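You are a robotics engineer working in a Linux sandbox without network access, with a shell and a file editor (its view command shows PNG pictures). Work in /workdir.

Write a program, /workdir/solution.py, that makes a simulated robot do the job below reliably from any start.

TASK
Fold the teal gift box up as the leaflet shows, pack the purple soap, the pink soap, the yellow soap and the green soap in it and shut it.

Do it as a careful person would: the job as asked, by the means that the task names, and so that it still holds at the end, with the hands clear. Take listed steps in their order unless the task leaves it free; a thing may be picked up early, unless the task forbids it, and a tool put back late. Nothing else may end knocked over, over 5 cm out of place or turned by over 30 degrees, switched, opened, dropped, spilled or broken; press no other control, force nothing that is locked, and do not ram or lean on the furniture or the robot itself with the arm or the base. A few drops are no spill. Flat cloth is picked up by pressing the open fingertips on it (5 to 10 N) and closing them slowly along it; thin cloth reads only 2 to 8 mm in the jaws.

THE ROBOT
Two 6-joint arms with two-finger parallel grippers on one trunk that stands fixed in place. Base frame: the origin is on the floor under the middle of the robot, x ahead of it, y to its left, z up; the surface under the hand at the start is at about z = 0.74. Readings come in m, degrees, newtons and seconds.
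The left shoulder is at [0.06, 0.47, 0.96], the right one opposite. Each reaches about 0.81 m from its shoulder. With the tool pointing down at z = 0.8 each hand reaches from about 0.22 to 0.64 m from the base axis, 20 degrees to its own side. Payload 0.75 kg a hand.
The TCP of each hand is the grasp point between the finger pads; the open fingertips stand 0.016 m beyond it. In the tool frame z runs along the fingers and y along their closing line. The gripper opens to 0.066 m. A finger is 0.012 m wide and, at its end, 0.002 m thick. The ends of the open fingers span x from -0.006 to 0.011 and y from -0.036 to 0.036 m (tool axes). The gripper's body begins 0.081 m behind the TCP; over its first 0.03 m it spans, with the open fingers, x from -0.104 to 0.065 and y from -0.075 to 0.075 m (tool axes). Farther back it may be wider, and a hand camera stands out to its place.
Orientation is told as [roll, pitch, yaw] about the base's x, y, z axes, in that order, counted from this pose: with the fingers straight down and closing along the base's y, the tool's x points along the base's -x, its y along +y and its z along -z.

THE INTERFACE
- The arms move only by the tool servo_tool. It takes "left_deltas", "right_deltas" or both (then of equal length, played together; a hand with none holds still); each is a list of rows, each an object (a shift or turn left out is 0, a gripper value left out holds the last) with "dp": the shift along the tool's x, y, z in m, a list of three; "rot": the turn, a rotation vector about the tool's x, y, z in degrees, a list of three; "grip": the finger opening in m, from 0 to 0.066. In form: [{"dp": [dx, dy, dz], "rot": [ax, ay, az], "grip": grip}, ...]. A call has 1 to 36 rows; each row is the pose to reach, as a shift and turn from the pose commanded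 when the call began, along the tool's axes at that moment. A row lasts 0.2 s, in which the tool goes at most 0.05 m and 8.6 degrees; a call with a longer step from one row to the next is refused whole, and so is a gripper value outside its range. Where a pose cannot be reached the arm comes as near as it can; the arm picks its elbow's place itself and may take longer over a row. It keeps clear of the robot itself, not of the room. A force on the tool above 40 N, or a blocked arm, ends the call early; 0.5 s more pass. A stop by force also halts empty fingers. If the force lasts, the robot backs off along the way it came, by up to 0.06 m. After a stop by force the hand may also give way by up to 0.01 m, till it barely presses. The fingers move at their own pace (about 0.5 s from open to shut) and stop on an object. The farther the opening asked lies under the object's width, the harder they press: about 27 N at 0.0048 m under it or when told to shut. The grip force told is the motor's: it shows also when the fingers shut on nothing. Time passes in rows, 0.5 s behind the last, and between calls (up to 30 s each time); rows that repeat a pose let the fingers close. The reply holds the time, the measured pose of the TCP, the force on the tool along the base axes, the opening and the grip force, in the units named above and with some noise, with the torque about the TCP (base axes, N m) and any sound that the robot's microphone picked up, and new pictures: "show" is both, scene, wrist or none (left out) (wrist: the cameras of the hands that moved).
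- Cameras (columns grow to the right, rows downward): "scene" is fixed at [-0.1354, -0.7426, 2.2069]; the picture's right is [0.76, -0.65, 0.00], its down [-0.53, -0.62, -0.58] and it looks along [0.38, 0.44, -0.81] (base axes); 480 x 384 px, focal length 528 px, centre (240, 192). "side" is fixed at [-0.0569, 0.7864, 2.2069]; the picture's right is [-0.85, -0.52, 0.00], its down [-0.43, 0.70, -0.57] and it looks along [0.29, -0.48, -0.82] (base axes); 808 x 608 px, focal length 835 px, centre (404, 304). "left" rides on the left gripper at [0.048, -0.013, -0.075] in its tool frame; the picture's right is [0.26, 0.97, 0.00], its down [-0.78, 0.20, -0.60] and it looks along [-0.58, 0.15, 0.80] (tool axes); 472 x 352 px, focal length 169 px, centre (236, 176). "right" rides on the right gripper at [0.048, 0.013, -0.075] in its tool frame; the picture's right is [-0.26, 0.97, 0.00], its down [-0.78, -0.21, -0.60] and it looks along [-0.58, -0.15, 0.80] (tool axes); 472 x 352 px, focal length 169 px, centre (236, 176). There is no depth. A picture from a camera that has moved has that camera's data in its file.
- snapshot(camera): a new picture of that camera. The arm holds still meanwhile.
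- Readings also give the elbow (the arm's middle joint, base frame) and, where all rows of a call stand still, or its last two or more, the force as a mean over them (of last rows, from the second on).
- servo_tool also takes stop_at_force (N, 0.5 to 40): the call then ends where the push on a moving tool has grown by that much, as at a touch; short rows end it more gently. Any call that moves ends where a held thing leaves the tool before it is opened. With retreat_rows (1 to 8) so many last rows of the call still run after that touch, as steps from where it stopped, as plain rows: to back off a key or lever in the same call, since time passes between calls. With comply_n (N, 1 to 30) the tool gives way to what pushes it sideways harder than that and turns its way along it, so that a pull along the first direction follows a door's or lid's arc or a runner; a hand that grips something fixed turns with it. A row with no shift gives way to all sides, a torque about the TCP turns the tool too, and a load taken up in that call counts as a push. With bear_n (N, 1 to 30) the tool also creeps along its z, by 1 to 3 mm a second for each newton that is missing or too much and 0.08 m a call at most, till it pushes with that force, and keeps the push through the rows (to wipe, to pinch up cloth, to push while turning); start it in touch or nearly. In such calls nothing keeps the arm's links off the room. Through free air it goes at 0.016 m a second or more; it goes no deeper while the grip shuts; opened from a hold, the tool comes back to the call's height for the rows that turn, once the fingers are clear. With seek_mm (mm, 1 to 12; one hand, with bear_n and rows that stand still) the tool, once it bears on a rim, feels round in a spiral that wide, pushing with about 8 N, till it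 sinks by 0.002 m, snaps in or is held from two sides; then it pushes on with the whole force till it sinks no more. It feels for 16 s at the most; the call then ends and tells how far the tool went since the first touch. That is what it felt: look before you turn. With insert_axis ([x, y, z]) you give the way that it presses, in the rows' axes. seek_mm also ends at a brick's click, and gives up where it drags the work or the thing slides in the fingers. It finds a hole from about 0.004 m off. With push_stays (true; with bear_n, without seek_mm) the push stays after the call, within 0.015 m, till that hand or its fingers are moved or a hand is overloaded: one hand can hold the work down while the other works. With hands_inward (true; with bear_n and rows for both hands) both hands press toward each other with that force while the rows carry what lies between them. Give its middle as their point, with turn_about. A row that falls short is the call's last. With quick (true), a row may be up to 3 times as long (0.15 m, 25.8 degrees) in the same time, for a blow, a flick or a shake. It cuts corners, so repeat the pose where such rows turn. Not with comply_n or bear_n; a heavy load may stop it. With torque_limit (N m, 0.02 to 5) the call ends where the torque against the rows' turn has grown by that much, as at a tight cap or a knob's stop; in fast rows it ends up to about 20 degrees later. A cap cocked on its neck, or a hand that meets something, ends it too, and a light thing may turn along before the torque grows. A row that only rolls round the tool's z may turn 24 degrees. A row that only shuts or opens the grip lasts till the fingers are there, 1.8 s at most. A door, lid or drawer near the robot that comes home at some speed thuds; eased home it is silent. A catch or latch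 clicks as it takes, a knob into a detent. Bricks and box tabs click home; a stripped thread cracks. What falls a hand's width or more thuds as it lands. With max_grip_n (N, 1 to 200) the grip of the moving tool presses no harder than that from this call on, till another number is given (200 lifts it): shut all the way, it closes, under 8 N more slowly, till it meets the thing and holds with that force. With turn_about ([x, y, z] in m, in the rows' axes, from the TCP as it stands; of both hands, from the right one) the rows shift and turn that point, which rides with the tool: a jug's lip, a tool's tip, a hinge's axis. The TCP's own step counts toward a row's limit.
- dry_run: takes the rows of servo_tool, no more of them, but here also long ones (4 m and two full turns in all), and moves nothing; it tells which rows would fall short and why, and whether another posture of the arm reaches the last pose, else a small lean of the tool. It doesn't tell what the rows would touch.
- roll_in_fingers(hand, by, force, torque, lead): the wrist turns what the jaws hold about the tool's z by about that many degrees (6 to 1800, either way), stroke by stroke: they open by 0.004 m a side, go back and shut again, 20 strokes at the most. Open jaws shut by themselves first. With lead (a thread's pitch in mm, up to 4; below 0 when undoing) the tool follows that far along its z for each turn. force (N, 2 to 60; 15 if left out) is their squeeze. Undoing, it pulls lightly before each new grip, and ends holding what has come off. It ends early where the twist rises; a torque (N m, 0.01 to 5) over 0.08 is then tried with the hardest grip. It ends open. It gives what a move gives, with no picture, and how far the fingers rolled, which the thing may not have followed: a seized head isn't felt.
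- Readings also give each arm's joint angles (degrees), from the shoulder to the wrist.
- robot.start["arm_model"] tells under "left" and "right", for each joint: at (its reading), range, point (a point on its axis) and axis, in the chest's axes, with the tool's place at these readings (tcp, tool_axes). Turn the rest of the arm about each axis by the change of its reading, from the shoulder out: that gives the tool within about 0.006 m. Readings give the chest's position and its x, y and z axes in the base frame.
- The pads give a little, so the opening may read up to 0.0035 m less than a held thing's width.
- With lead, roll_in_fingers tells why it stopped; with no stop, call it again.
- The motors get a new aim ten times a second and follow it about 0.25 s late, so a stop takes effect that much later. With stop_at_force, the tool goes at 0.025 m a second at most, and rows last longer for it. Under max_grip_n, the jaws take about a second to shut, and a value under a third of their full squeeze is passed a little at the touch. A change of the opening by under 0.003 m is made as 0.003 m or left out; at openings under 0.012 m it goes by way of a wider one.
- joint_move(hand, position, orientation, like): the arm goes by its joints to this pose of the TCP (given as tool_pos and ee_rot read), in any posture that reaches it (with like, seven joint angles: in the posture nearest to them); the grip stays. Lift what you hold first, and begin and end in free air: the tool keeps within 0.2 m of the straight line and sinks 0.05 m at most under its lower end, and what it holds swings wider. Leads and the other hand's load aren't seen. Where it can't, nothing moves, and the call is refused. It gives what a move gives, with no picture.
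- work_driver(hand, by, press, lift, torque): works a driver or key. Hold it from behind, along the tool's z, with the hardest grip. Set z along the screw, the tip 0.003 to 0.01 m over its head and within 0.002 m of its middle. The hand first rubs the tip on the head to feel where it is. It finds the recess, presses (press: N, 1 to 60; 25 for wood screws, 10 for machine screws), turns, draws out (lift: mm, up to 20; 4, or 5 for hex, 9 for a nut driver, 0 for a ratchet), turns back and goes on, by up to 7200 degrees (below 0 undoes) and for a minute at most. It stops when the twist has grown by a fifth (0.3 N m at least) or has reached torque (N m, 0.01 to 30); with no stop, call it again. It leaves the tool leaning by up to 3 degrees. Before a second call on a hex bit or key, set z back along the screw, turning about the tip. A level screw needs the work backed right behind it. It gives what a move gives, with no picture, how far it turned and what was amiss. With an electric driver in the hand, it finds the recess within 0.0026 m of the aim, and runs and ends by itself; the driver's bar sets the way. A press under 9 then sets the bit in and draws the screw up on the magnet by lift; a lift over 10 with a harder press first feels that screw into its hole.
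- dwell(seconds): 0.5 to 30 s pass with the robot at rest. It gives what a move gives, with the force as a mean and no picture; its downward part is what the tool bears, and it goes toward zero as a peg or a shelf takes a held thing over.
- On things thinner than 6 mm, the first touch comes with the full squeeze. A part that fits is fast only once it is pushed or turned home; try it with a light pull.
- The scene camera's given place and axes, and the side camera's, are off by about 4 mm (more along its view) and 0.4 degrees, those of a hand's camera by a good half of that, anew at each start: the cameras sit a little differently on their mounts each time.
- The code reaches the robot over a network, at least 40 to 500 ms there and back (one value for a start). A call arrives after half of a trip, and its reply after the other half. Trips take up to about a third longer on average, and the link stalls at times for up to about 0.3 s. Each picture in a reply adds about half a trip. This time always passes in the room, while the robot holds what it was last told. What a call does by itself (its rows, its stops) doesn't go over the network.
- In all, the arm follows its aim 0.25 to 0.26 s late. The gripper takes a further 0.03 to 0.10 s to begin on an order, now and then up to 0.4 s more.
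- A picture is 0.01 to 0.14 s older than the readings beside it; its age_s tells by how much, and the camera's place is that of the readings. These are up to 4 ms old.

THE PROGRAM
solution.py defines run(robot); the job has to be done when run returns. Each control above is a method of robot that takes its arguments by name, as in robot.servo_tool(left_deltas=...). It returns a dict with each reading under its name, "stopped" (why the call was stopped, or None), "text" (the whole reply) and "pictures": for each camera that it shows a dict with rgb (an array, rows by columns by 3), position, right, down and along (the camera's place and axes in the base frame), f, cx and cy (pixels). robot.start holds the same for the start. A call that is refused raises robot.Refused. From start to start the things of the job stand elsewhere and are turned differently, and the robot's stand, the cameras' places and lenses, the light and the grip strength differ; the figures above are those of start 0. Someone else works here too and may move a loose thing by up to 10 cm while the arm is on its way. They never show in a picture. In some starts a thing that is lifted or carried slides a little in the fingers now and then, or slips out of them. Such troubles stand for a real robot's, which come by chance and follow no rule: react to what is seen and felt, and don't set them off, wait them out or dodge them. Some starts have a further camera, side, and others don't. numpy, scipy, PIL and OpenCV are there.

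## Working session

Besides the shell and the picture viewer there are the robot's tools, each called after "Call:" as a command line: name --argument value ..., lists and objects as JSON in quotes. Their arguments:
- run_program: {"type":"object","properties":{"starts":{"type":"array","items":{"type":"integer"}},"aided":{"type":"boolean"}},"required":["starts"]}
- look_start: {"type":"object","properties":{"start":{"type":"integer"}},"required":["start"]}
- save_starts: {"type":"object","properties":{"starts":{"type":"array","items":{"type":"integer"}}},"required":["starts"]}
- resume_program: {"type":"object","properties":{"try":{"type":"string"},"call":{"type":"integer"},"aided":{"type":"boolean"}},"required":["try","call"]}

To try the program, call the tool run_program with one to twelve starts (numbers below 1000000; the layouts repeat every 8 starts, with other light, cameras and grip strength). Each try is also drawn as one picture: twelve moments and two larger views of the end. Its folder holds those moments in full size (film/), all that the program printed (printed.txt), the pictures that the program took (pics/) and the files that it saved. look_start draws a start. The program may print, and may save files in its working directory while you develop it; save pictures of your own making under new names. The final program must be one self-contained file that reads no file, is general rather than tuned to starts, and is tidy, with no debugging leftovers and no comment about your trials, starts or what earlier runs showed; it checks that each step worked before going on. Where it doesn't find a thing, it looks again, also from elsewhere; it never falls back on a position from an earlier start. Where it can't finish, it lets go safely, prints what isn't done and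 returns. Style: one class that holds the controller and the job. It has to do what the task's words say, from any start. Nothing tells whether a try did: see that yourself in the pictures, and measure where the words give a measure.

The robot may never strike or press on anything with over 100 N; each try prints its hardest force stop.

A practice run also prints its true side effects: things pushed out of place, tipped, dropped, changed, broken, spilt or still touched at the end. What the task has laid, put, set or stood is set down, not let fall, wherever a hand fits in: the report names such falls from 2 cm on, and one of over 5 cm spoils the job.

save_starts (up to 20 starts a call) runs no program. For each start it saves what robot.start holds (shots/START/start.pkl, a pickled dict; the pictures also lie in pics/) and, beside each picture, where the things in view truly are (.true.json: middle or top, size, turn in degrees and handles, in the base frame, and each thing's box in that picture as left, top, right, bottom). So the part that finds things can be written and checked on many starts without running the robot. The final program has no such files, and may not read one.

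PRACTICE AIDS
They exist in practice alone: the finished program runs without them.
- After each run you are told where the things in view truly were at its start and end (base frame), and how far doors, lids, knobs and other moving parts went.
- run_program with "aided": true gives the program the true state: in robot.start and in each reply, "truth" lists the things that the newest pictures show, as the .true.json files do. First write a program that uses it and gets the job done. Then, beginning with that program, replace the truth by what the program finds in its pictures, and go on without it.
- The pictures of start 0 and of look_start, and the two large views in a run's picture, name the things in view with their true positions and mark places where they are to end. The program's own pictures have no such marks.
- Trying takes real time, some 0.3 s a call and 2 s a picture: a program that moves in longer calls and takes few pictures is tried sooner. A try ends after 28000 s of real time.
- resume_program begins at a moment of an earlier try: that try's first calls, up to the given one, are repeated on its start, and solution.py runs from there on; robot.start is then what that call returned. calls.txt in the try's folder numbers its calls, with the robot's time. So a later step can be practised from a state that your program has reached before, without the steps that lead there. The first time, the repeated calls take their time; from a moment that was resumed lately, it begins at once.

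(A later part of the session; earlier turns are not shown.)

```bash
cd /workdir; wc -l dev/p0_head.py dev/p1_arm.py dev/p2_cal.py dev/p4_fold.py solution.py; cat dev/p0_head.py
```

```text
   221 dev/p0_head.py
   366 dev/p1_arm.py
   418 dev/p2_cal.py
   609 dev/p4_fold.py
  1584 solution.py
  3198 total
"""Fold the teal gift box as its leaflet shows, pack the four soaps in it and shut it.

The hand cameras and the arms are first calibrated on the flat blank. From then on a model of the cut
pattern is fitted to the pictures before each touch and after each step, so that every crease is seen
to have stayed folded before the next one is begun. Card springs back, so creases are bent well past
their angle and held. The joints are soft, so a goal carries the force with which the fingers are to push.

Lengths are in metres, angles in degrees and forces in newtons.
"""
import re
from contextlib import suppress
from functools import partial

import cv2
import numpy as np
from scipy.ndimage import map_coordinates
from scipy.optimize import least_squares
from scipy.spatial.transform import Rotation

HANDS = ("left", "right")
SIGN = {"left": 1, "right": -1}
OTHER = {"left": "right", "right": "left"}
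X, Y, Z = np.eye(3)
DOWN = np.diag([-1.0, 1.0, -1.0])  # tool axes at roll, pitch, yaw = 0
TIP = np.array([0.0015, 0.0, 0.016])  # middle of the fingertips, tool frame
OPEN = 0.066
CARD = 0.003
SOAP = np.array([0.062, 0.036, 0.018])
FLAT = 0.028  # a soap that reads less in the jaws stands on its edge
WOOD = np.array([190, 159, 118])  # the table's red, green and blue, to which all pictures are balanced
SOAP_HUES = {"purple": (240, 305), "pink": (315, 375), "yellow": (44, 75), "green": (100, 152)}
SLOTS = (0.0245, -0.0245, 0.073, -0.073)  # the soaps' places across the tray, the inner ones first
GRASPS = ((15, 0), (25, 0), (35, 0), (35, -25), (35, 25))  # the hand's lean and its turn against a soap, best first
SHUT = {"back": 87, "lid": 94, "tuck": 85}  # the creases of the shut box
SPRUNG = {"back": 52, "lid": 52, "tuck": 66}  # and of one whose lid has sprung open again
ANY = -90  # as a crease's least angle: any will do
NEAR_BODY = 0.24  # behind this x a hand may meet the robot's body
CLEAR = 0.21  # the folding needs the table free this far to both sides
STIFFNESS = np.array([0.75, 4.8, 5.0, 0.5, 0.9, 0.2])  # of the joints, N m per degree

# How far joint offsets (degrees), the box (m, degrees) and a single picture's camera (mm, degrees) may be off.
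SURVEY_SPREAD = {"offset": [1, 1, 1, 3, 3, 3], "box": [0.01, 0.01, 0.003, 2], "camera": [1.2] * 3 + [0.25] * 3}
LOOK_SPREAD = {"offset": [0.2] * 3 + [0.5] * 3, "box": [0.01, 0.01, 0.0002, 4], "camera": [0.3] * 3 + [0.1] * 3}

# From where the hands look at the flat blank: fingertips, yaw, lean and the way that they lean.
SURVEY = (((0, 0.15, 0.11), -90, 0, 90), ((-0.1, 0.13, 0.07), -45, 0, 90), ((0.07, 0.15, 0.07), -135, 15, 135),
          ((-0.08, 0.12, 0.07), 0, 30, 90), ((0, 0.16, 0.06), -90, 35, 90))

# Silhouette edges of the +y finger (tool frame, y counted from the jaw face).
FINGER_EDGES = np.array([
    [[-0.0012, 0.0001, 0.0160], [-0.0204, 0.0054, -0.0366]],
    [[-0.0018, 0.0002, 0.0150], [0.0040, 0.0001, 0.0165]],
    [[0.0074, 0.0034, 0.0186], [0.0174, 0.0222, -0.0284]],
    [[-0.0186, 0.0079, -0.0590], [-0.0186, 0.0079, -0.0694]]])

# Rolling the front wall: the far fingertip's x and z, the opening, the hand's lean back, its push ahead and down.
BEHIND_WALL = ((-0.145, 0.045, 0, 0), (-0.118, 0.055, 0, 8, 0.5), (-0.092, 0.074, 0.01, 10, 0.6),
               (-0.064, 0.081, 0.03, 12, 0.8), (-0.043, 0.078, 0.06, 15, 1.5, 0.5),
               (-0.03, 0.067, 0.06, 22, 1.2, 1.5), (-0.022, 0.054, 0.045, 28, 1, 2))
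BEHIND_CURL = ((-0.035, 0.03, OPEN, 6), (0.008, 0.037, OPEN, 6, 1.5), (0.002, 0.066, OPEN, 31, 1.5),
               (-0.022, 0.06, 0.04, 33, 1.5))
# The same, each after the angle by which the other hand leans its side out.
ROLL = ((8, -0.021, 0.052, 0.045, 28, 1, 2), (8, -0.019, 0.04, 0.044, 18, 1.2, 4), (7, -0.022, 0.028, 0.04, 8, 1, 5),
        (5.5, -0.03, 0.019, 0.031, 3, 1, 5), (3, -0.039, 0.015, 0.022, 0, 1, 5), (1.5, -0.047, 0.013, 0.013, 0, 1, 5))


def turn(axis, degrees):
    axis = np.asarray(axis, float)
    return Rotation.from_rotvec(np.radians(degrees) * axis / np.linalg.norm(axis)).as_matrix()


def from_vector(vector):
    return Rotation.from_rotvec(vector).as_matrix()


def to_vector(matrix):
    return Rotation.from_matrix(matrix).as_rotvec()


def polar(x, y):
    return np.hypot(x, y), np.degrees(np.arctan2(y, x))


def mirrored(points):
    return [(x, -y) for x, y in points[::-1]]


def blank_panels():
    """The cut pattern in the box frame (x toward the lid, y to the left):
    name -> (parent, point on the crease, crease axis, outline)."""
    def whole(half):
        return half + mirrored(half)

    panels = {
        "base": (None, None, None, whole([(-0.0592, 0.1114), (0.0592, 0.1114)])),
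        "front": ("base", (-0.0592, 0), Y, whole([(-0.1002, 0.1114), (-0.0592, 0.1114)])),
        "top": ("front", (-0.1002, 0), Y, whole([(-0.1069, 0.109), (-0.1002, 0.109)])),
        "inner": ("top", (-0.1069, 0), Y, whole([(-0.145, 0.1067), (-0.1069, 0.109)])),
        "back": ("base", (0.0592, 0), -Y, whole([(0.0592, 0.1114), (0.1003, 0.1114)])),
        "lid": ("back", (0.1003, 0), -Y, whole([(0.1003, 0.108), (0.2087, 0.108)])),
        "tuck": ("lid", (0.2087, 0), -Y, whole([(0.2087, 0.1017), (0.2407, 0.091)]))}
    for hand, sign in SIGN.items():
        put = list if sign > 0 else mirrored
        side = hand + " side"
        ear = [(0.0557, 0.1145), (0.0557, 0.151), (0.086, 0.151), (0.106, 0.140), (0.106, 0.1145)]
        panels[side] = ("base", (0, sign * 0.1114), sign * X, put(
            [(-0.0557, 0.1114), (-0.0557, 0.1528), (0.0557, 0.1528), (0.0557, 0.1114)]))
        panels[hand + " front ear"] = (side, (-0.0557, 0), Y, put([(-x, y) for x, y in ear[::-1]]))
        panels[hand + " back ear"] = (side, (0.0557, 0), -Y, put(ear))
        panels[hand + " wing"] = ("lid", (0, sign * 0.107), sign * X, put(
            [(0.106, 0.107), (0.1123, 0.121), (0.1267, 0.1317), (0.1443, 0.140),
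             (0.189, 0.140), (0.2017, 0.107)]))
    return panels


def blank_map():
    """Each panel's number, from 1, on a 1 mm grid about the box frame's origin."""
    grid = np.zeros((1000, 1000), np.uint8)
    for number, (*_, outline) in enumerate(PANELS.values(), 1):
        cv2.fillPoly(grid, [np.round((np.array(outline)[:, ::-1] + 0.5) * 16000).astype(np.int32)], number, shift=4)
    return grid


def blank_rims():
    """Points round every panel: the panel's index, the point and the outward normal."""
    rims = []
    for index, (*_, outline) in enumerate(PANELS.values()):
        for start, end in zip(np.array(outline), np.roll(outline, -1, 0)):
            length = np.linalg.norm(end - start)
            along = (end - start) / length
            for point in start + np.arange(0.003, length - 0.002, 0.004)[:, None] * along:
                on_tab = point[0] < -0.14 and 0.04 < abs(point[1]) < 0.082
                if not on_tab:
                    rims.append((index, [*point, 0], [-along[1], along[0], 0]))
    return [np.array(column) for column in zip(*rims)]


PANELS = blank_panels()
BLANK = blank_map()
RIMS = blank_rims()


def panel_poses(folds):
    """Rotation and shift of each panel in the box frame for these crease angles."""
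    poses = {}
    for name, (parent, point, axis, _) in PANELS.items():
        if parent is None:
            poses[name] = (np.eye(3), np.zeros(3))
            continue
        rotation = turn(axis, folds.get(name, 0.0))
        pivot = np.array([*point, CARD / 2])
        outer, shift = poses[parent]
        poses[name] = (outer @ rotation, outer @ (pivot - rotation @ pivot) + shift)
    return poses


def placed_panels(box, folds):
    """Rotations and shifts of all panels in the base frame."""
    rotations, shifts = (np.array(column) for column in zip(*panel_poses(folds).values()))
    axes = turn(Z, box[3])
    return axes @ rotations, shifts @ axes.T + box[:3]


def rays_through(view, pixels):
    return np.concatenate([(pixels - view["centre"]) / view["f"], np.ones_like(pixels[..., :1])], -1) @ view["axes"]


def covered(view, pixels, panels):
    """Which of these pixels show the card."""
    rotations, shifts = panels
    eyes = np.einsum("pij,pi->pj", rotations, view["position"] - shifts)[:, None]
    ways = rays_through(view, pixels) @ rotations
    reach = (CARD / 2 - eyes[..., 2]) / (ways[..., 2] + 1e-12)
    cells = np.clip((eyes[..., :2] + reach[..., None] * ways[..., :2]) * 1000 + 500.5, 0, 999).astype(int)
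    return ((BLANK[cells[..., 0], cells[..., 1]] == np.arange(1, len(shifts) + 1)[:, None]) & (reach > 0)).any(0)


def project(view, points):
    local = (points - view["position"]) @ view["axes"].T
    depth = np.maximum(local[..., 2:], 1e-3)
    return view["centre"] + view["f"] * local[..., :2] / depth


def on_level(view, pixels, height):
    rays = rays_through(view, pixels)
    return view["position"] + rays * (height - view["position"][2]) / np.minimum(rays[..., 2:], -1e-3)


def from_above(view, xs, ys, height):
    """The picture's colours on a level grid, with a row for each x."""
    grid = np.stack(np.meshgrid(xs, ys, height, indexing="ij"), -1)[:, :, 0]
    pixels = project(view, grid).astype(np.float32) - 0.5
    return cv2.remap(view["rgb"], pixels[..., 0], pixels[..., 1], cv2.INTER_LINEAR)


def profiles(image, pixels, normals, offsets):
    """The image sampled along a short line through each pixel."""
    at = pixels[:, None] + offsets[None, :, None] * normals[:, None] - 0.5
    return map_coordinates(image, [at[..., 1], at[..., 0]], order=1, cval=np.nan)


def peaks(score, offsets):
    """Height and sub-sample place of each row's highest peak."""
    rows = np.arange(len(score))
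    best = score.argmax(1)
    inner = np.clip(best, 2, score.shape[1] - 3)
    height = score[rows, best] * (best == inner)
    near = np.arange(-2, 3)
    weight = np.maximum(score[rows[:, None], inner[:, None] + near] - 0.6 * height[:, None], 1e-9)
    return height, (weight * offsets[inner[:, None] + near]).sum(1) / weight.sum(1)


def soften(residual, scale):
    """Residuals whose squares give a Cauchy loss."""
    return np.sign(residual) * scale * np.sqrt(np.log1p((residual / scale) ** 2))


class Trouble(Exception):
    """A step of the job did not work."""
```

```bash
cd /workdir; cat dev/p2_cal.py
```

```text
    # ---- cameras ----

    @staticmethod
    def nominal_mount(hand):
        sign = SIGN[hand]
        return (np.array([0.0474, -sign * 0.0127, -0.0746]),
                np.array([[sign * 0.2565, 0.9665, 0.0], [-0.7755, sign * 0.2058, -0.5968],
                          [-0.5768, sign * 0.1531, 0.8024]]))

    def shot(self, camera, reply=None):
        """A picture with what is needed to place its camera."""
        picture = (reply or self.call("snapshot", camera=camera))["pictures"][camera]
        shot = {"camera": camera, "rgb": picture["rgb"], "f": picture["f"],
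                "centre": np.array([picture["cx"], picture["cy"]], float),
                "position": np.array(picture["position"]),
                "axes": np.array([picture["right"], picture["down"], picture["along"]])}
        if camera in HANDS:
            shot["joints"] = self.read_joints(camera)
            shot["width"] = self.reading[camera + "_gripper_width"]
        return self.balanced(shot)

    def balanced(self, shot):
        """The shot without its camera's brightness and colour cast, as its first view of the table shows them."""
        camera = shot["camera"]
        if camera not in self.gain:
            table = from_above(shot, np.arange(0.3, 0.6, 0.005), np.arange(-0.45, 0.45, 0.005), self.box[2])
            wood = table[self.colours(table)[1] > 0.05]
            if len(wood) > 500:
                self.gain[camera] = WOOD / np.median(wood, 0)
        gain = self.gain.get(camera, 1)
        return dict(shot, rgb=np.float32(shot["rgb"] * gain), clipped=shot["rgb"][..., 0] > 250)

    def tool_view(self, shot, mount):
        position, axes = self.nominal_mount(shot["camera"])
        return dict(shot, position=position + mount[:3] / 1000, axes=axes @ from_vector(np.radians(mount[3:])).T)

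    def view(self, shot, offset=None, error=None):
        """The shot with its camera where it truly was; error is a further shift (mm) and turn (degrees)."""
        hand = shot["camera"]
        position, axes = shot["position"], shot["axes"]
        if hand in HANDS:
            local = self.tool_view(shot, self.mount[hand])
            at, tool = self.links(hand, shot["joints"] + (self.offset[hand] if offset is None else offset))[:2]
            position, axes = at + tool @ local["position"], local["axes"] @ tool.T
        if error is not None:
            position, axes = position + error[:3] / 1000, axes @ from_vector(np.radians(error[3:])).T
        return dict(shot, position=position, axes=axes)

    def calibrate_mount(self, hand, shots):
        """Find how the hand camera sits on its mount from the outline of the open fingers."""
        points, along, inside = [], [], []
        for sign in (1, -1):
            for (start, end), count in zip(FINGER_EDGES, (24, 4, 20, 6)):
                flip, jaw = np.array([1, sign, 1]), shots[0]["width"] / 2 * Y
                points += [(start + part * (end - start) + jaw) * flip for part in np.linspace(0, 1, count)]
                along += [(end - start) * flip * 0.01] * count
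                inside += [(np.array([0, 0.006, min(-0.01, start[2] - 0.005)]) + jaw) * flip] * count
        points, along, inside = np.array(points), np.array(along), np.array(inside)

        def outline(mount):
            view = self.tool_view(shots[0], mount)
            pixels = project(view, points)
            normals = (project(view, points + along) - pixels) @ [[0, 1], [-1, 0]]
            normals *= np.sign(((pixels - project(view, inside)) * normals).sum(1))[:, None]
            return pixels, normals / np.linalg.norm(normals, axis=1)[:, None]

        mount = np.zeros(6)
        for reach in (16, 10, 5, 3, 2):
            pixels, normals = outline(mount)
            offsets = np.arange(-reach - 3, reach + 3.01, 0.25)
            found = []
            for shot in shots:
                light = profiles(shot["rgb"] @ np.float32([0.3, 0.59, 0.11]), pixels, normals, offsets)
                rise = np.nan_to_num(light[:, 16:-8] - light[:, 8:-16]) * (light[:, :-24] < 90)
                height, place = peaks(rise, offsets[12:-12])
                found.append((pixels + place[:, None] * normals, height > 20))

            def residuals(trial):
                at, across = outline(trial)
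                gaps = [((target - at) * across).sum(1)[good] for target, good in found]
                return np.r_[soften(np.concatenate(gaps) / 0.5, max(reach / 3, 1)), trial / [2, 2, 2, 0.25, 0.25, 0.25]]

            mount = least_squares(residuals, mount).x
        self.mount[hand] = mount

    # ---- the flat blank ----

    @staticmethod
    def colours(rgb):
        """How teal and how much like bare wood each pixel is."""
        red, green, blue = np.moveaxis(rgb.astype(np.float32), 2, 0)
        total = red + green + blue + 30
        teal = (np.minimum(green, blue) - red - 1.5 * np.maximum(green - blue - 0.04 * total, 0)) / total
        return teal, np.minimum((red - blue) / total, (red - 70) / 300)

    @staticmethod
    def blank_distance():
        """Signed distance to the flat blank's outline on a 1 mm grid about the box frame's origin."""
        mask = cv2.morphologyEx((BLANK > 0).astype(np.uint8), cv2.MORPH_CLOSE, np.ones((5, 5), np.uint8))
        return (cv2.distanceTransform(1 - mask, cv2.DIST_L2, 5) - cv2.distanceTransform(mask, cv2.DIST_L2, 5)) / 1000

    def find_blank(self, shots):
        """The blank's rough place: where it covers the most teal and the least wood in the fixed cameras."""
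        cell, score = 0.004, 0
        xs, ys = np.arange(0, 0.9, cell), np.arange(-0.6, 0.6, cell)
        for shot in shots:
            teal, wood = self.colours(from_above(shot, xs, ys, self.box[2]))
            score = score + (teal > 0.06).astype(np.float32) - (wood > 0.08)
        distance = self.blank_distance()
        local = np.stack(np.meshgrid(*[np.arange(-75, 76) * cell] * 2, indexing="ij"), -1)
        best = (-np.inf, None)
        for yaw in range(-90, 91, 2):
            index = np.round(local @ turn(Z, yaw)[:2, :2] * 1000 + 500).astype(int)
            gap = distance[index[..., 0], index[..., 1]]
            pattern = ((gap < 0) - 1.0 * ((gap >= 0) & (gap < 0.015))).astype(np.float32)
            match = cv2.filter2D(score, -1, pattern, borderType=cv2.BORDER_CONSTANT) / (gap < 0).sum()
            if match.max() > best[0]:
                row, column = np.unravel_index(match.argmax(), match.shape)
                best = (match.max(), np.array([xs[row], ys[column], self.box[2], yaw]))
        return best[1] if best[0] > 0.35 else None

    def rough_offsets(self, hand, shots):
        """Joint offsets that lay the border between teal and wood roughly on the blank's outline."""
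        distance = self.blank_distance()
        axes, origin = self.box_frame()
        borders = []
        for shot in shots:
            teal, wood = self.colours(shot["rgb"])
            near_wood = cv2.dilate((wood > 0.08).astype(np.uint8), np.ones((5, 5), np.uint8)) > 0
            pixels = np.argwhere((teal > 0.06) & near_wood)[::8, ::-1] + 0.5
            spots = on_level(self.view(shot), pixels, origin[2] + CARD)
            borders.append(pixels[np.linalg.norm(spots - origin, axis=1) < 0.33])

        def residuals(offset, scale):
            gaps = []
            for shot, pixels in zip(shots, borders):
                local = (on_level(self.view(shot, offset), pixels, origin[2] + CARD) - origin) @ axes
                gaps.append(map_coordinates(distance, local[:, :2].T * 1000 + 500, order=1, mode="nearest"))
            return np.r_[soften(np.concatenate(gaps) / 0.01, scale), offset / [1, 1, 1, 3, 3, 3]]

        for scale in (3, 1, 0.4):
            self.offset[hand] = least_squares(residuals, self.offset[hand], args=(scale,), diff_step=None).x

    # ---- following the box as it is folded ----

    def votes(self, shots):
        """For each shot its view, and a thinned-out set of its teal (+1) and wood (-1) pixels."""
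        samples = []
        for shot in shots:
            teal, wood = self.colours(cv2.resize(shot["rgb"], None, fx=0.2, fy=0.2, interpolation=cv2.INTER_AREA))
            vote = (teal > 0.06).astype(float) - (wood > 0.08)
            samples.append((self.view(shot), np.argwhere(vote)[:, ::-1] * 5 + 2.5, vote[vote != 0]))
        return samples

    @staticmethod
    def votes_covered(samples, box, folds):
        panels = placed_panels(box, folds)
        return np.concatenate([vote[covered(view, pixels, panels)] for view, pixels, vote in samples])

    def agreement(self, samples):
        """Near 1 where the model lies on teal, less where it lies on wood."""
        votes = self.votes_covered(samples, self.box, self.folds)
        return votes.sum() / (len(votes) + 20)

    def search_box(self, samples, boxes, guesses):
        """From the best of these places and each guess at some creases, move the
        model till it covers the most teal and the least wood."""
        unsure = list(guesses[0])

        def score(values):
            return self.votes_covered(samples, values[:4], {**self.folds, **dict(zip(unsure, values[4:]))}).sum()

        def climb(values):
            best = score(values)
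            for size in (8, 4, 2, 1, 2, 1):
                moved = True
                while moved:
                    moved = False
                    for step in np.vstack([steps, -steps]) * size:
                        trial = values + step
                        value = score(trial) if np.all(trial[4:] > -5) else best
                        if value > best + 2 * size:
                            best, values, moved = value, trial, True
            return values

        steps = np.delete(np.diag([0.002, 0.002, 0, 1.0] + [3.0] * len(unsure)), 2, 0)
        starts = [max((np.r_[box, [guess[name] for name in unsure]] for box in boxes), key=score) for guess in guesses]
        ends = [climb(start) for start in starts]
        values = ends[np.argmax([score(end) - 5 * rank for rank, end in enumerate(ends)])]
        self.box = values[:4]
        self.folds.update(zip(unsure, values[4:]))

    def rim_edges(self, view, panels, reach):
        """The rim points that are seen against the table: panel, point, pixel where it is, edge normal."""
        index, local, outward = RIMS
        rotations, shifts = panels[0][index], panels[1][index]
        above = np.einsum("ni,ni->n", rotations[..., 2], view["position"] - shifts) > CARD / 2
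        local = local + CARD * above[:, None] * Z

        def seen(points):
            return project(view, np.einsum("nij,nj->ni", rotations, points) + shifts)
        pixels = seen(local)
        normals = (seen(local + np.cross(outward, Z) * 0.001) - pixels) @ [[0, 1], [-1, 0]]
        normals *= np.sign(((seen(local + outward * 0.001) - pixels) * normals).sum(1))[:, None]
        normals /= np.linalg.norm(normals, axis=1)[:, None] + 1e-12
        strip = np.maximum(((seen(local * [1, 1, 0] + CARD * ~above[:, None] * Z) - pixels) * normals).sum(1), 0)
        beyond = pixels + (strip[:, None] + 3) * normals
        free = ~covered(view, beyond, panels) & ~covered(view, beyond + reach * normals, panels)
        free &= covered(view, pixels - 2.5 * normals, panels)
        offsets = np.arange(-reach - 4, reach + 4.01, 0.5)
        teal = np.nan_to_num(profiles(self.colours(view["rgb"])[0], pixels, normals, offsets))
        red = np.nan_to_num(profiles(view["rgb"][..., 0], beyond, normals, offsets))
        fall = (teal[:, 6:-10] - teal[:, 10:-6]) * (teal[:, 2:-14] > 0.05) * (red[:, 10:-6] > 80)
        height, place = peaks(fall, offsets[8:-8])
        good = free & (height > 0.05)
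        return index[good], local[good], (pixels + place[:, None] * normals)[good], normals[good]

    def fit_box(self, shots, unsure, spread, reaches):
        """Fit the box, its creases and the arms' joint offsets to its outline in hand pictures,
        and keep the angles of the unsure creases."""
        loose = {name: 10.0 if name in unsure else 4.0 for name, angle in self.folds.items() if angle or name in unsure}
        count = 16 + len(loose)
        spread = np.r_[spread["offset"], spread["offset"], spread["box"], list(loose.values()),
                       np.tile(spread["camera"], len(shots))]
        start = np.r_[self.calibrated["left"], self.calibrated["right"], self.box,
                      [self.folds[name] for name in loose], np.zeros(6 * len(shots))]
        used = [np.r_[6 * HANDS.index(shot["camera"]) + np.arange(6), 12:count, count + 6 * number + np.arange(6)]
                for number, shot in enumerate(shots)]

        def scene(own, shot):
            folds = {**self.folds, **dict(zip(loose, own[10:]))}
            return self.view(shot, own[:6], own[-6:]), placed_panels(own[6:10], folds)

        def gaps(own, shot, edges):
            (view, (rotations, shifts)), (index, local, pixels, normals) = scene(own, shot), edges
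            points = np.einsum("nij,nj->ni", rotations[index], local) + shifts[index]
            return ((project(view, points) - pixels) * normals).sum(1)

        values = np.r_[self.offset["left"], self.offset["right"], start[12:]]
        for reach in reaches:
            found = [self.rim_edges(*scene(values[part], shot), reach) for part, shot in zip(used, shots)]
            for _ in range(3):
                normal, slope = np.diag(spread ** -2.0), (values - start) / spread ** 2
                for part, shot, edges in zip(used, shots, found):
                    gap = gaps(values[part], shot, edges)
                    jacobian = np.stack([(gaps(values[part] + nudge, shot, edges) - gap) / nudge.max()
                                         for nudge in np.diag(spread[part]) * 1e-3], 1)
                    weight = 1 / (1 + (gap / (reach / 4)) ** 2)
                    normal[np.ix_(part, part)] += jacobian.T @ (jacobian * weight[:, None])
                    slope[part] += jacobian.T @ (gap * weight)
                values = values - np.linalg.solve(normal, slope)
        for shot, part in zip(shots, used):
            self.offset[shot["camera"]] = values[part[:6]]
        self.box = values[12:16]
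        self.folds.update((name, angle) for name, angle in zip(loose, values[16:]) if name in unsure)
        self.report_sd = dict(zip(loose, np.sqrt(np.diag(np.linalg.inv(normal)))[16:]))

    def look(self, *guesses, helpers=(), earlier=()):
        """Find the box from where the hands are. Each guess holds angles that the same few creases may have."""
        guesses = guesses or ({},)
        shots = [*earlier, *(self.shot(hand) for hand in HANDS)]
        samples, last = self.votes(shots + [self.shot(camera) for camera in helpers]), self.box
        self.search_box(samples, [last], guesses)
        if self.agreement(samples) < 0.8:
            shifts, yaws = np.arange(-0.12, 0.121, 0.03), range(-40, 41, 20)
            self.search_box(samples, [last + [x, y, 0, yaw] for x in shifts for y in shifts for yaw in yaws], guesses)
        if self.agreement(samples) < 0.6:
            self.box = last
            raise Trouble("the box is not seen")
        self.report_fit = self.agreement(samples)
        self.fit_box(shots, list(guesses[0]), LOOK_SPREAD, (8, 4, 2))
        for hand in HANDS:
            self.rebase(hand)
        return shots

    def inspect(self, *guesses):
        """Find the box from above; failing that, from the sides and with the help of the fixed cameras."""
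        for pose, helpers in ((self.over_box, ()), (self.over_side, self.fixed), (self.over_box, self.fixed)):
            if self.attempt(self.rise_to, pose):
                with suppress(Trouble):
                    return self.look(*guesses, helpers=helpers)
        raise Trouble("the box is not seen")

    def look_closer(self, shots, guesses):
        """Add a view from straight above, which shows the flaps that these shots have edge-on."""
        self.rise_to(self.over_middle)
        self.look(*guesses, earlier=shots)
        self.rise_to(self.over_box)

    def approach(self, goals, height=None):
        """Hover over the goals that a function gives, find the box from there, and go down to them."""
        for _ in range(3):
            self.travel({hand: self.raised(goal, height) for hand, goal in goals().items()}, height, hold=2)
            last = self.box
            self.look()
            if self.stands_at(last):
                self.travel(goals(), height)
                return
            self.rise_to(self.over_box)
        raise Trouble("the box does not stay where it is")

    # ---- the table and the soaps ----

    def find_edge(self, shots):
        """The x at which the wood begins, beside the box."""
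        xs, found = np.arange(0.19, 0.32, 0.001), []
        for shot in shots:
            ys = SIGN[shot["camera"]] * np.arange(0.2, 0.36, 0.005)
            wood = self.colours(from_above(self.view(shot), xs, ys, self.box[2]))[1]
            height, place = peaks(np.median(wood[6:] - wood[:-6], 1)[None], xs[3:-3])
            found += list(place[height > 0.03])
        if not found:
            raise Trouble("the table's edge is not seen")
        return np.mean(found)

    def soap_votes(self, rgb, name):
        """+1 where a picture has that soap's colour, -1 where it has another; the wood sets the white balance.
        Dark green counts less, as the lid's print looks like that in the shade."""
        wood = rgb[self.colours(rgb)[1] > 0.08]
        wood = np.median(wood, 0) if len(wood) > 500 else 200 * WOOD
        hue, saturation, value = cv2.split(cv2.cvtColor(np.float32(rgb * WOOD / wood), cv2.COLOR_RGB2HSV))
        light = value * wood[0] / 255
        low, high = SOAP_HUES[name]
        coloured = (saturation > 0.2) & (light > 0.2)
        own = coloured & ((hue - low) % 360 < high - low) & ((saturation > 0.45) | (light > 0.8) | (name != "yellow"))
        return np.where(own, 1 - 0.75 * (value < 0.62) * (name == "green"), -1.0 * coloured)

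    @staticmethod
    def fit_soap(samples, level):
        """The place at which a soap's outline covers most of its colour in these views and their votes,
        and the largest share of the outline that has the colour."""
        spots = np.vstack([on_level(view, np.argwhere(vote == 1)[:, ::-1] + 0.5, level + 0.014)[:, :2]
                           for view, vote in samples])
        counts, xs, ys = np.histogram2d(*spots.T, [np.arange(0.2, 0.8, 0.01), np.arange(-0.6, 0.6, 0.01)])
        counts = cv2.GaussianBlur(counts, (0, 0), 2.5)
        row, column = np.unravel_index(counts.argmax(), counts.shape)
        corners = SOAP * [[x, y, z] for x in (-0.5, 0.5) for y in (-0.5, 0.5) for z in (0, 1)]

        def inside(place):
            for view, vote in samples:
                mask = np.zeros(vote.shape, np.uint8)
                outline = np.clip(project(view, corners @ turn(Z, place[3]).T + place[:3]) - 0.5, -2000, 2000)
                cv2.fillConvexPoly(mask, cv2.convexHull(np.round(outline * 16).astype(np.int32)), 1, shift=4)
                yield vote[mask > 0]

        def score(place):
            return sum(votes.sum() for votes in inside(place))

        shifts = np.arange(-0.015, 0.03, 0.01)
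        place = max((np.array([xs[row] + x, ys[column] + y, level, yaw])
                     for x in shifts for y in shifts for yaw in range(-90, 90, 15)), key=score)
        steps = np.diag([0.001, 0.001, 0, 1.5])[[0, 1, 3]]
        for size in (8, 4, 4, 2, 2, 1, 1, 0.5):
            for step in steps * size:
                trials = place + np.arange(-2, 3)[:, None] * step
                scores = np.array([score(trial) for trial in trials])
                place = trials[scores == scores.max()].mean(0)
        place[3] = (place[3] + 90) % 180 - 90
        return place, max(votes.clip(0).sum() / (len(votes) + 30) for votes in inside(place))

    def find_soap(self, name, shots, packed=False):
        """Note where the soap is seen best in these shots, and tell whether it is seen at all.
        In the tray, which hides parts of it, all shots count together and other colours count little."""
        samples = [(self.view(shot), self.soap_votes(shot["rgb"], name)) for shot in shots]
        if packed:
            place, share = self.fit_soap([(view, vote.clip(-0.15)) for view, vote in samples], self.box[2] + CARD)
        else:
            place, share = max((self.fit_soap([sample], self.box[2]) for sample in samples), key=lambda fit: fit[1])
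        self.report_soap = share
        seen = share > (0.15 if packed else 0.25)
        if seen:
            self.soaps[name] = np.r_[place[:2], self.box[2], place[3]]
        return seen

    def find_soaps(self, names):
        """Look for these soaps over both sides of the table, then over the box, then with the fixed cameras."""
        for pose, cameras in ((self.over_side, HANDS), (self.over_box, HANDS),
                              (self.over_box, self.fixed), (self.over_side, self.fixed)):
            self.rise_to(pose)
            shots = [self.shot(camera) for camera in cameras]
            names = [name for name in names if not self.find_soap(name, shots)]
            if not names:
                return
        raise Trouble("the %s soap is not seen" % names[0])

    def survey(self):
        """Find the flat blank and the table's edge, and calibrate arms and hand cameras on the blank."""
        for pose, cameras in ((self.over_side, self.fixed), (self.over_box, self.fixed + HANDS)):
            self.both(lambda hand: [pose(hand)], hold=2, free=True)
            box = self.find_blank([self.view(self.shot(camera)) for camera in cameras])
            if box is not None:
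                break
        else:
            raise Trouble("the flat box is not seen")
        self.box, beside, shots = box, [self.shot(hand) for hand in HANDS], []
        self.report("rough", self.box)
        frame = np.array([max(box[0], 0.39), 0.5 * box[1], box[2], 0])
        poses = [partial(self.pose, tip=tip, yaw=yaw, lean=lean, toward=toward, frame=frame)
                 for tip, yaw, lean, toward in SURVEY]
        for pose in poses + [self.over_box]:
            reply = self.both(lambda hand: [pose(hand)], hold=2, show="wrist", free=True)
            shots += [self.shot(hand, reply) for hand in HANDS]
        for hand in HANDS:
            own = [shot for shot in shots if shot["camera"] == hand]
            self.calibrate_mount(hand, own)
            self.rough_offsets(hand, own)
        self.fit_box(shots, (), SURVEY_SPREAD, (10, 6, 3, 2))
        self.report("fit", self.box)
        for hand in HANDS:
            self.rebase(hand)
        if min(self.agreement([sample]) for sample in self.votes(shots)) < 0.8:
            raise Trouble("the pictures of the flat box do not agree")
        self.calibrated = dict(self.offset)
        self.edge = self.find_edge(beside)
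        self.report("edge", self.edge)

    def report(self, *items):
        pass
```

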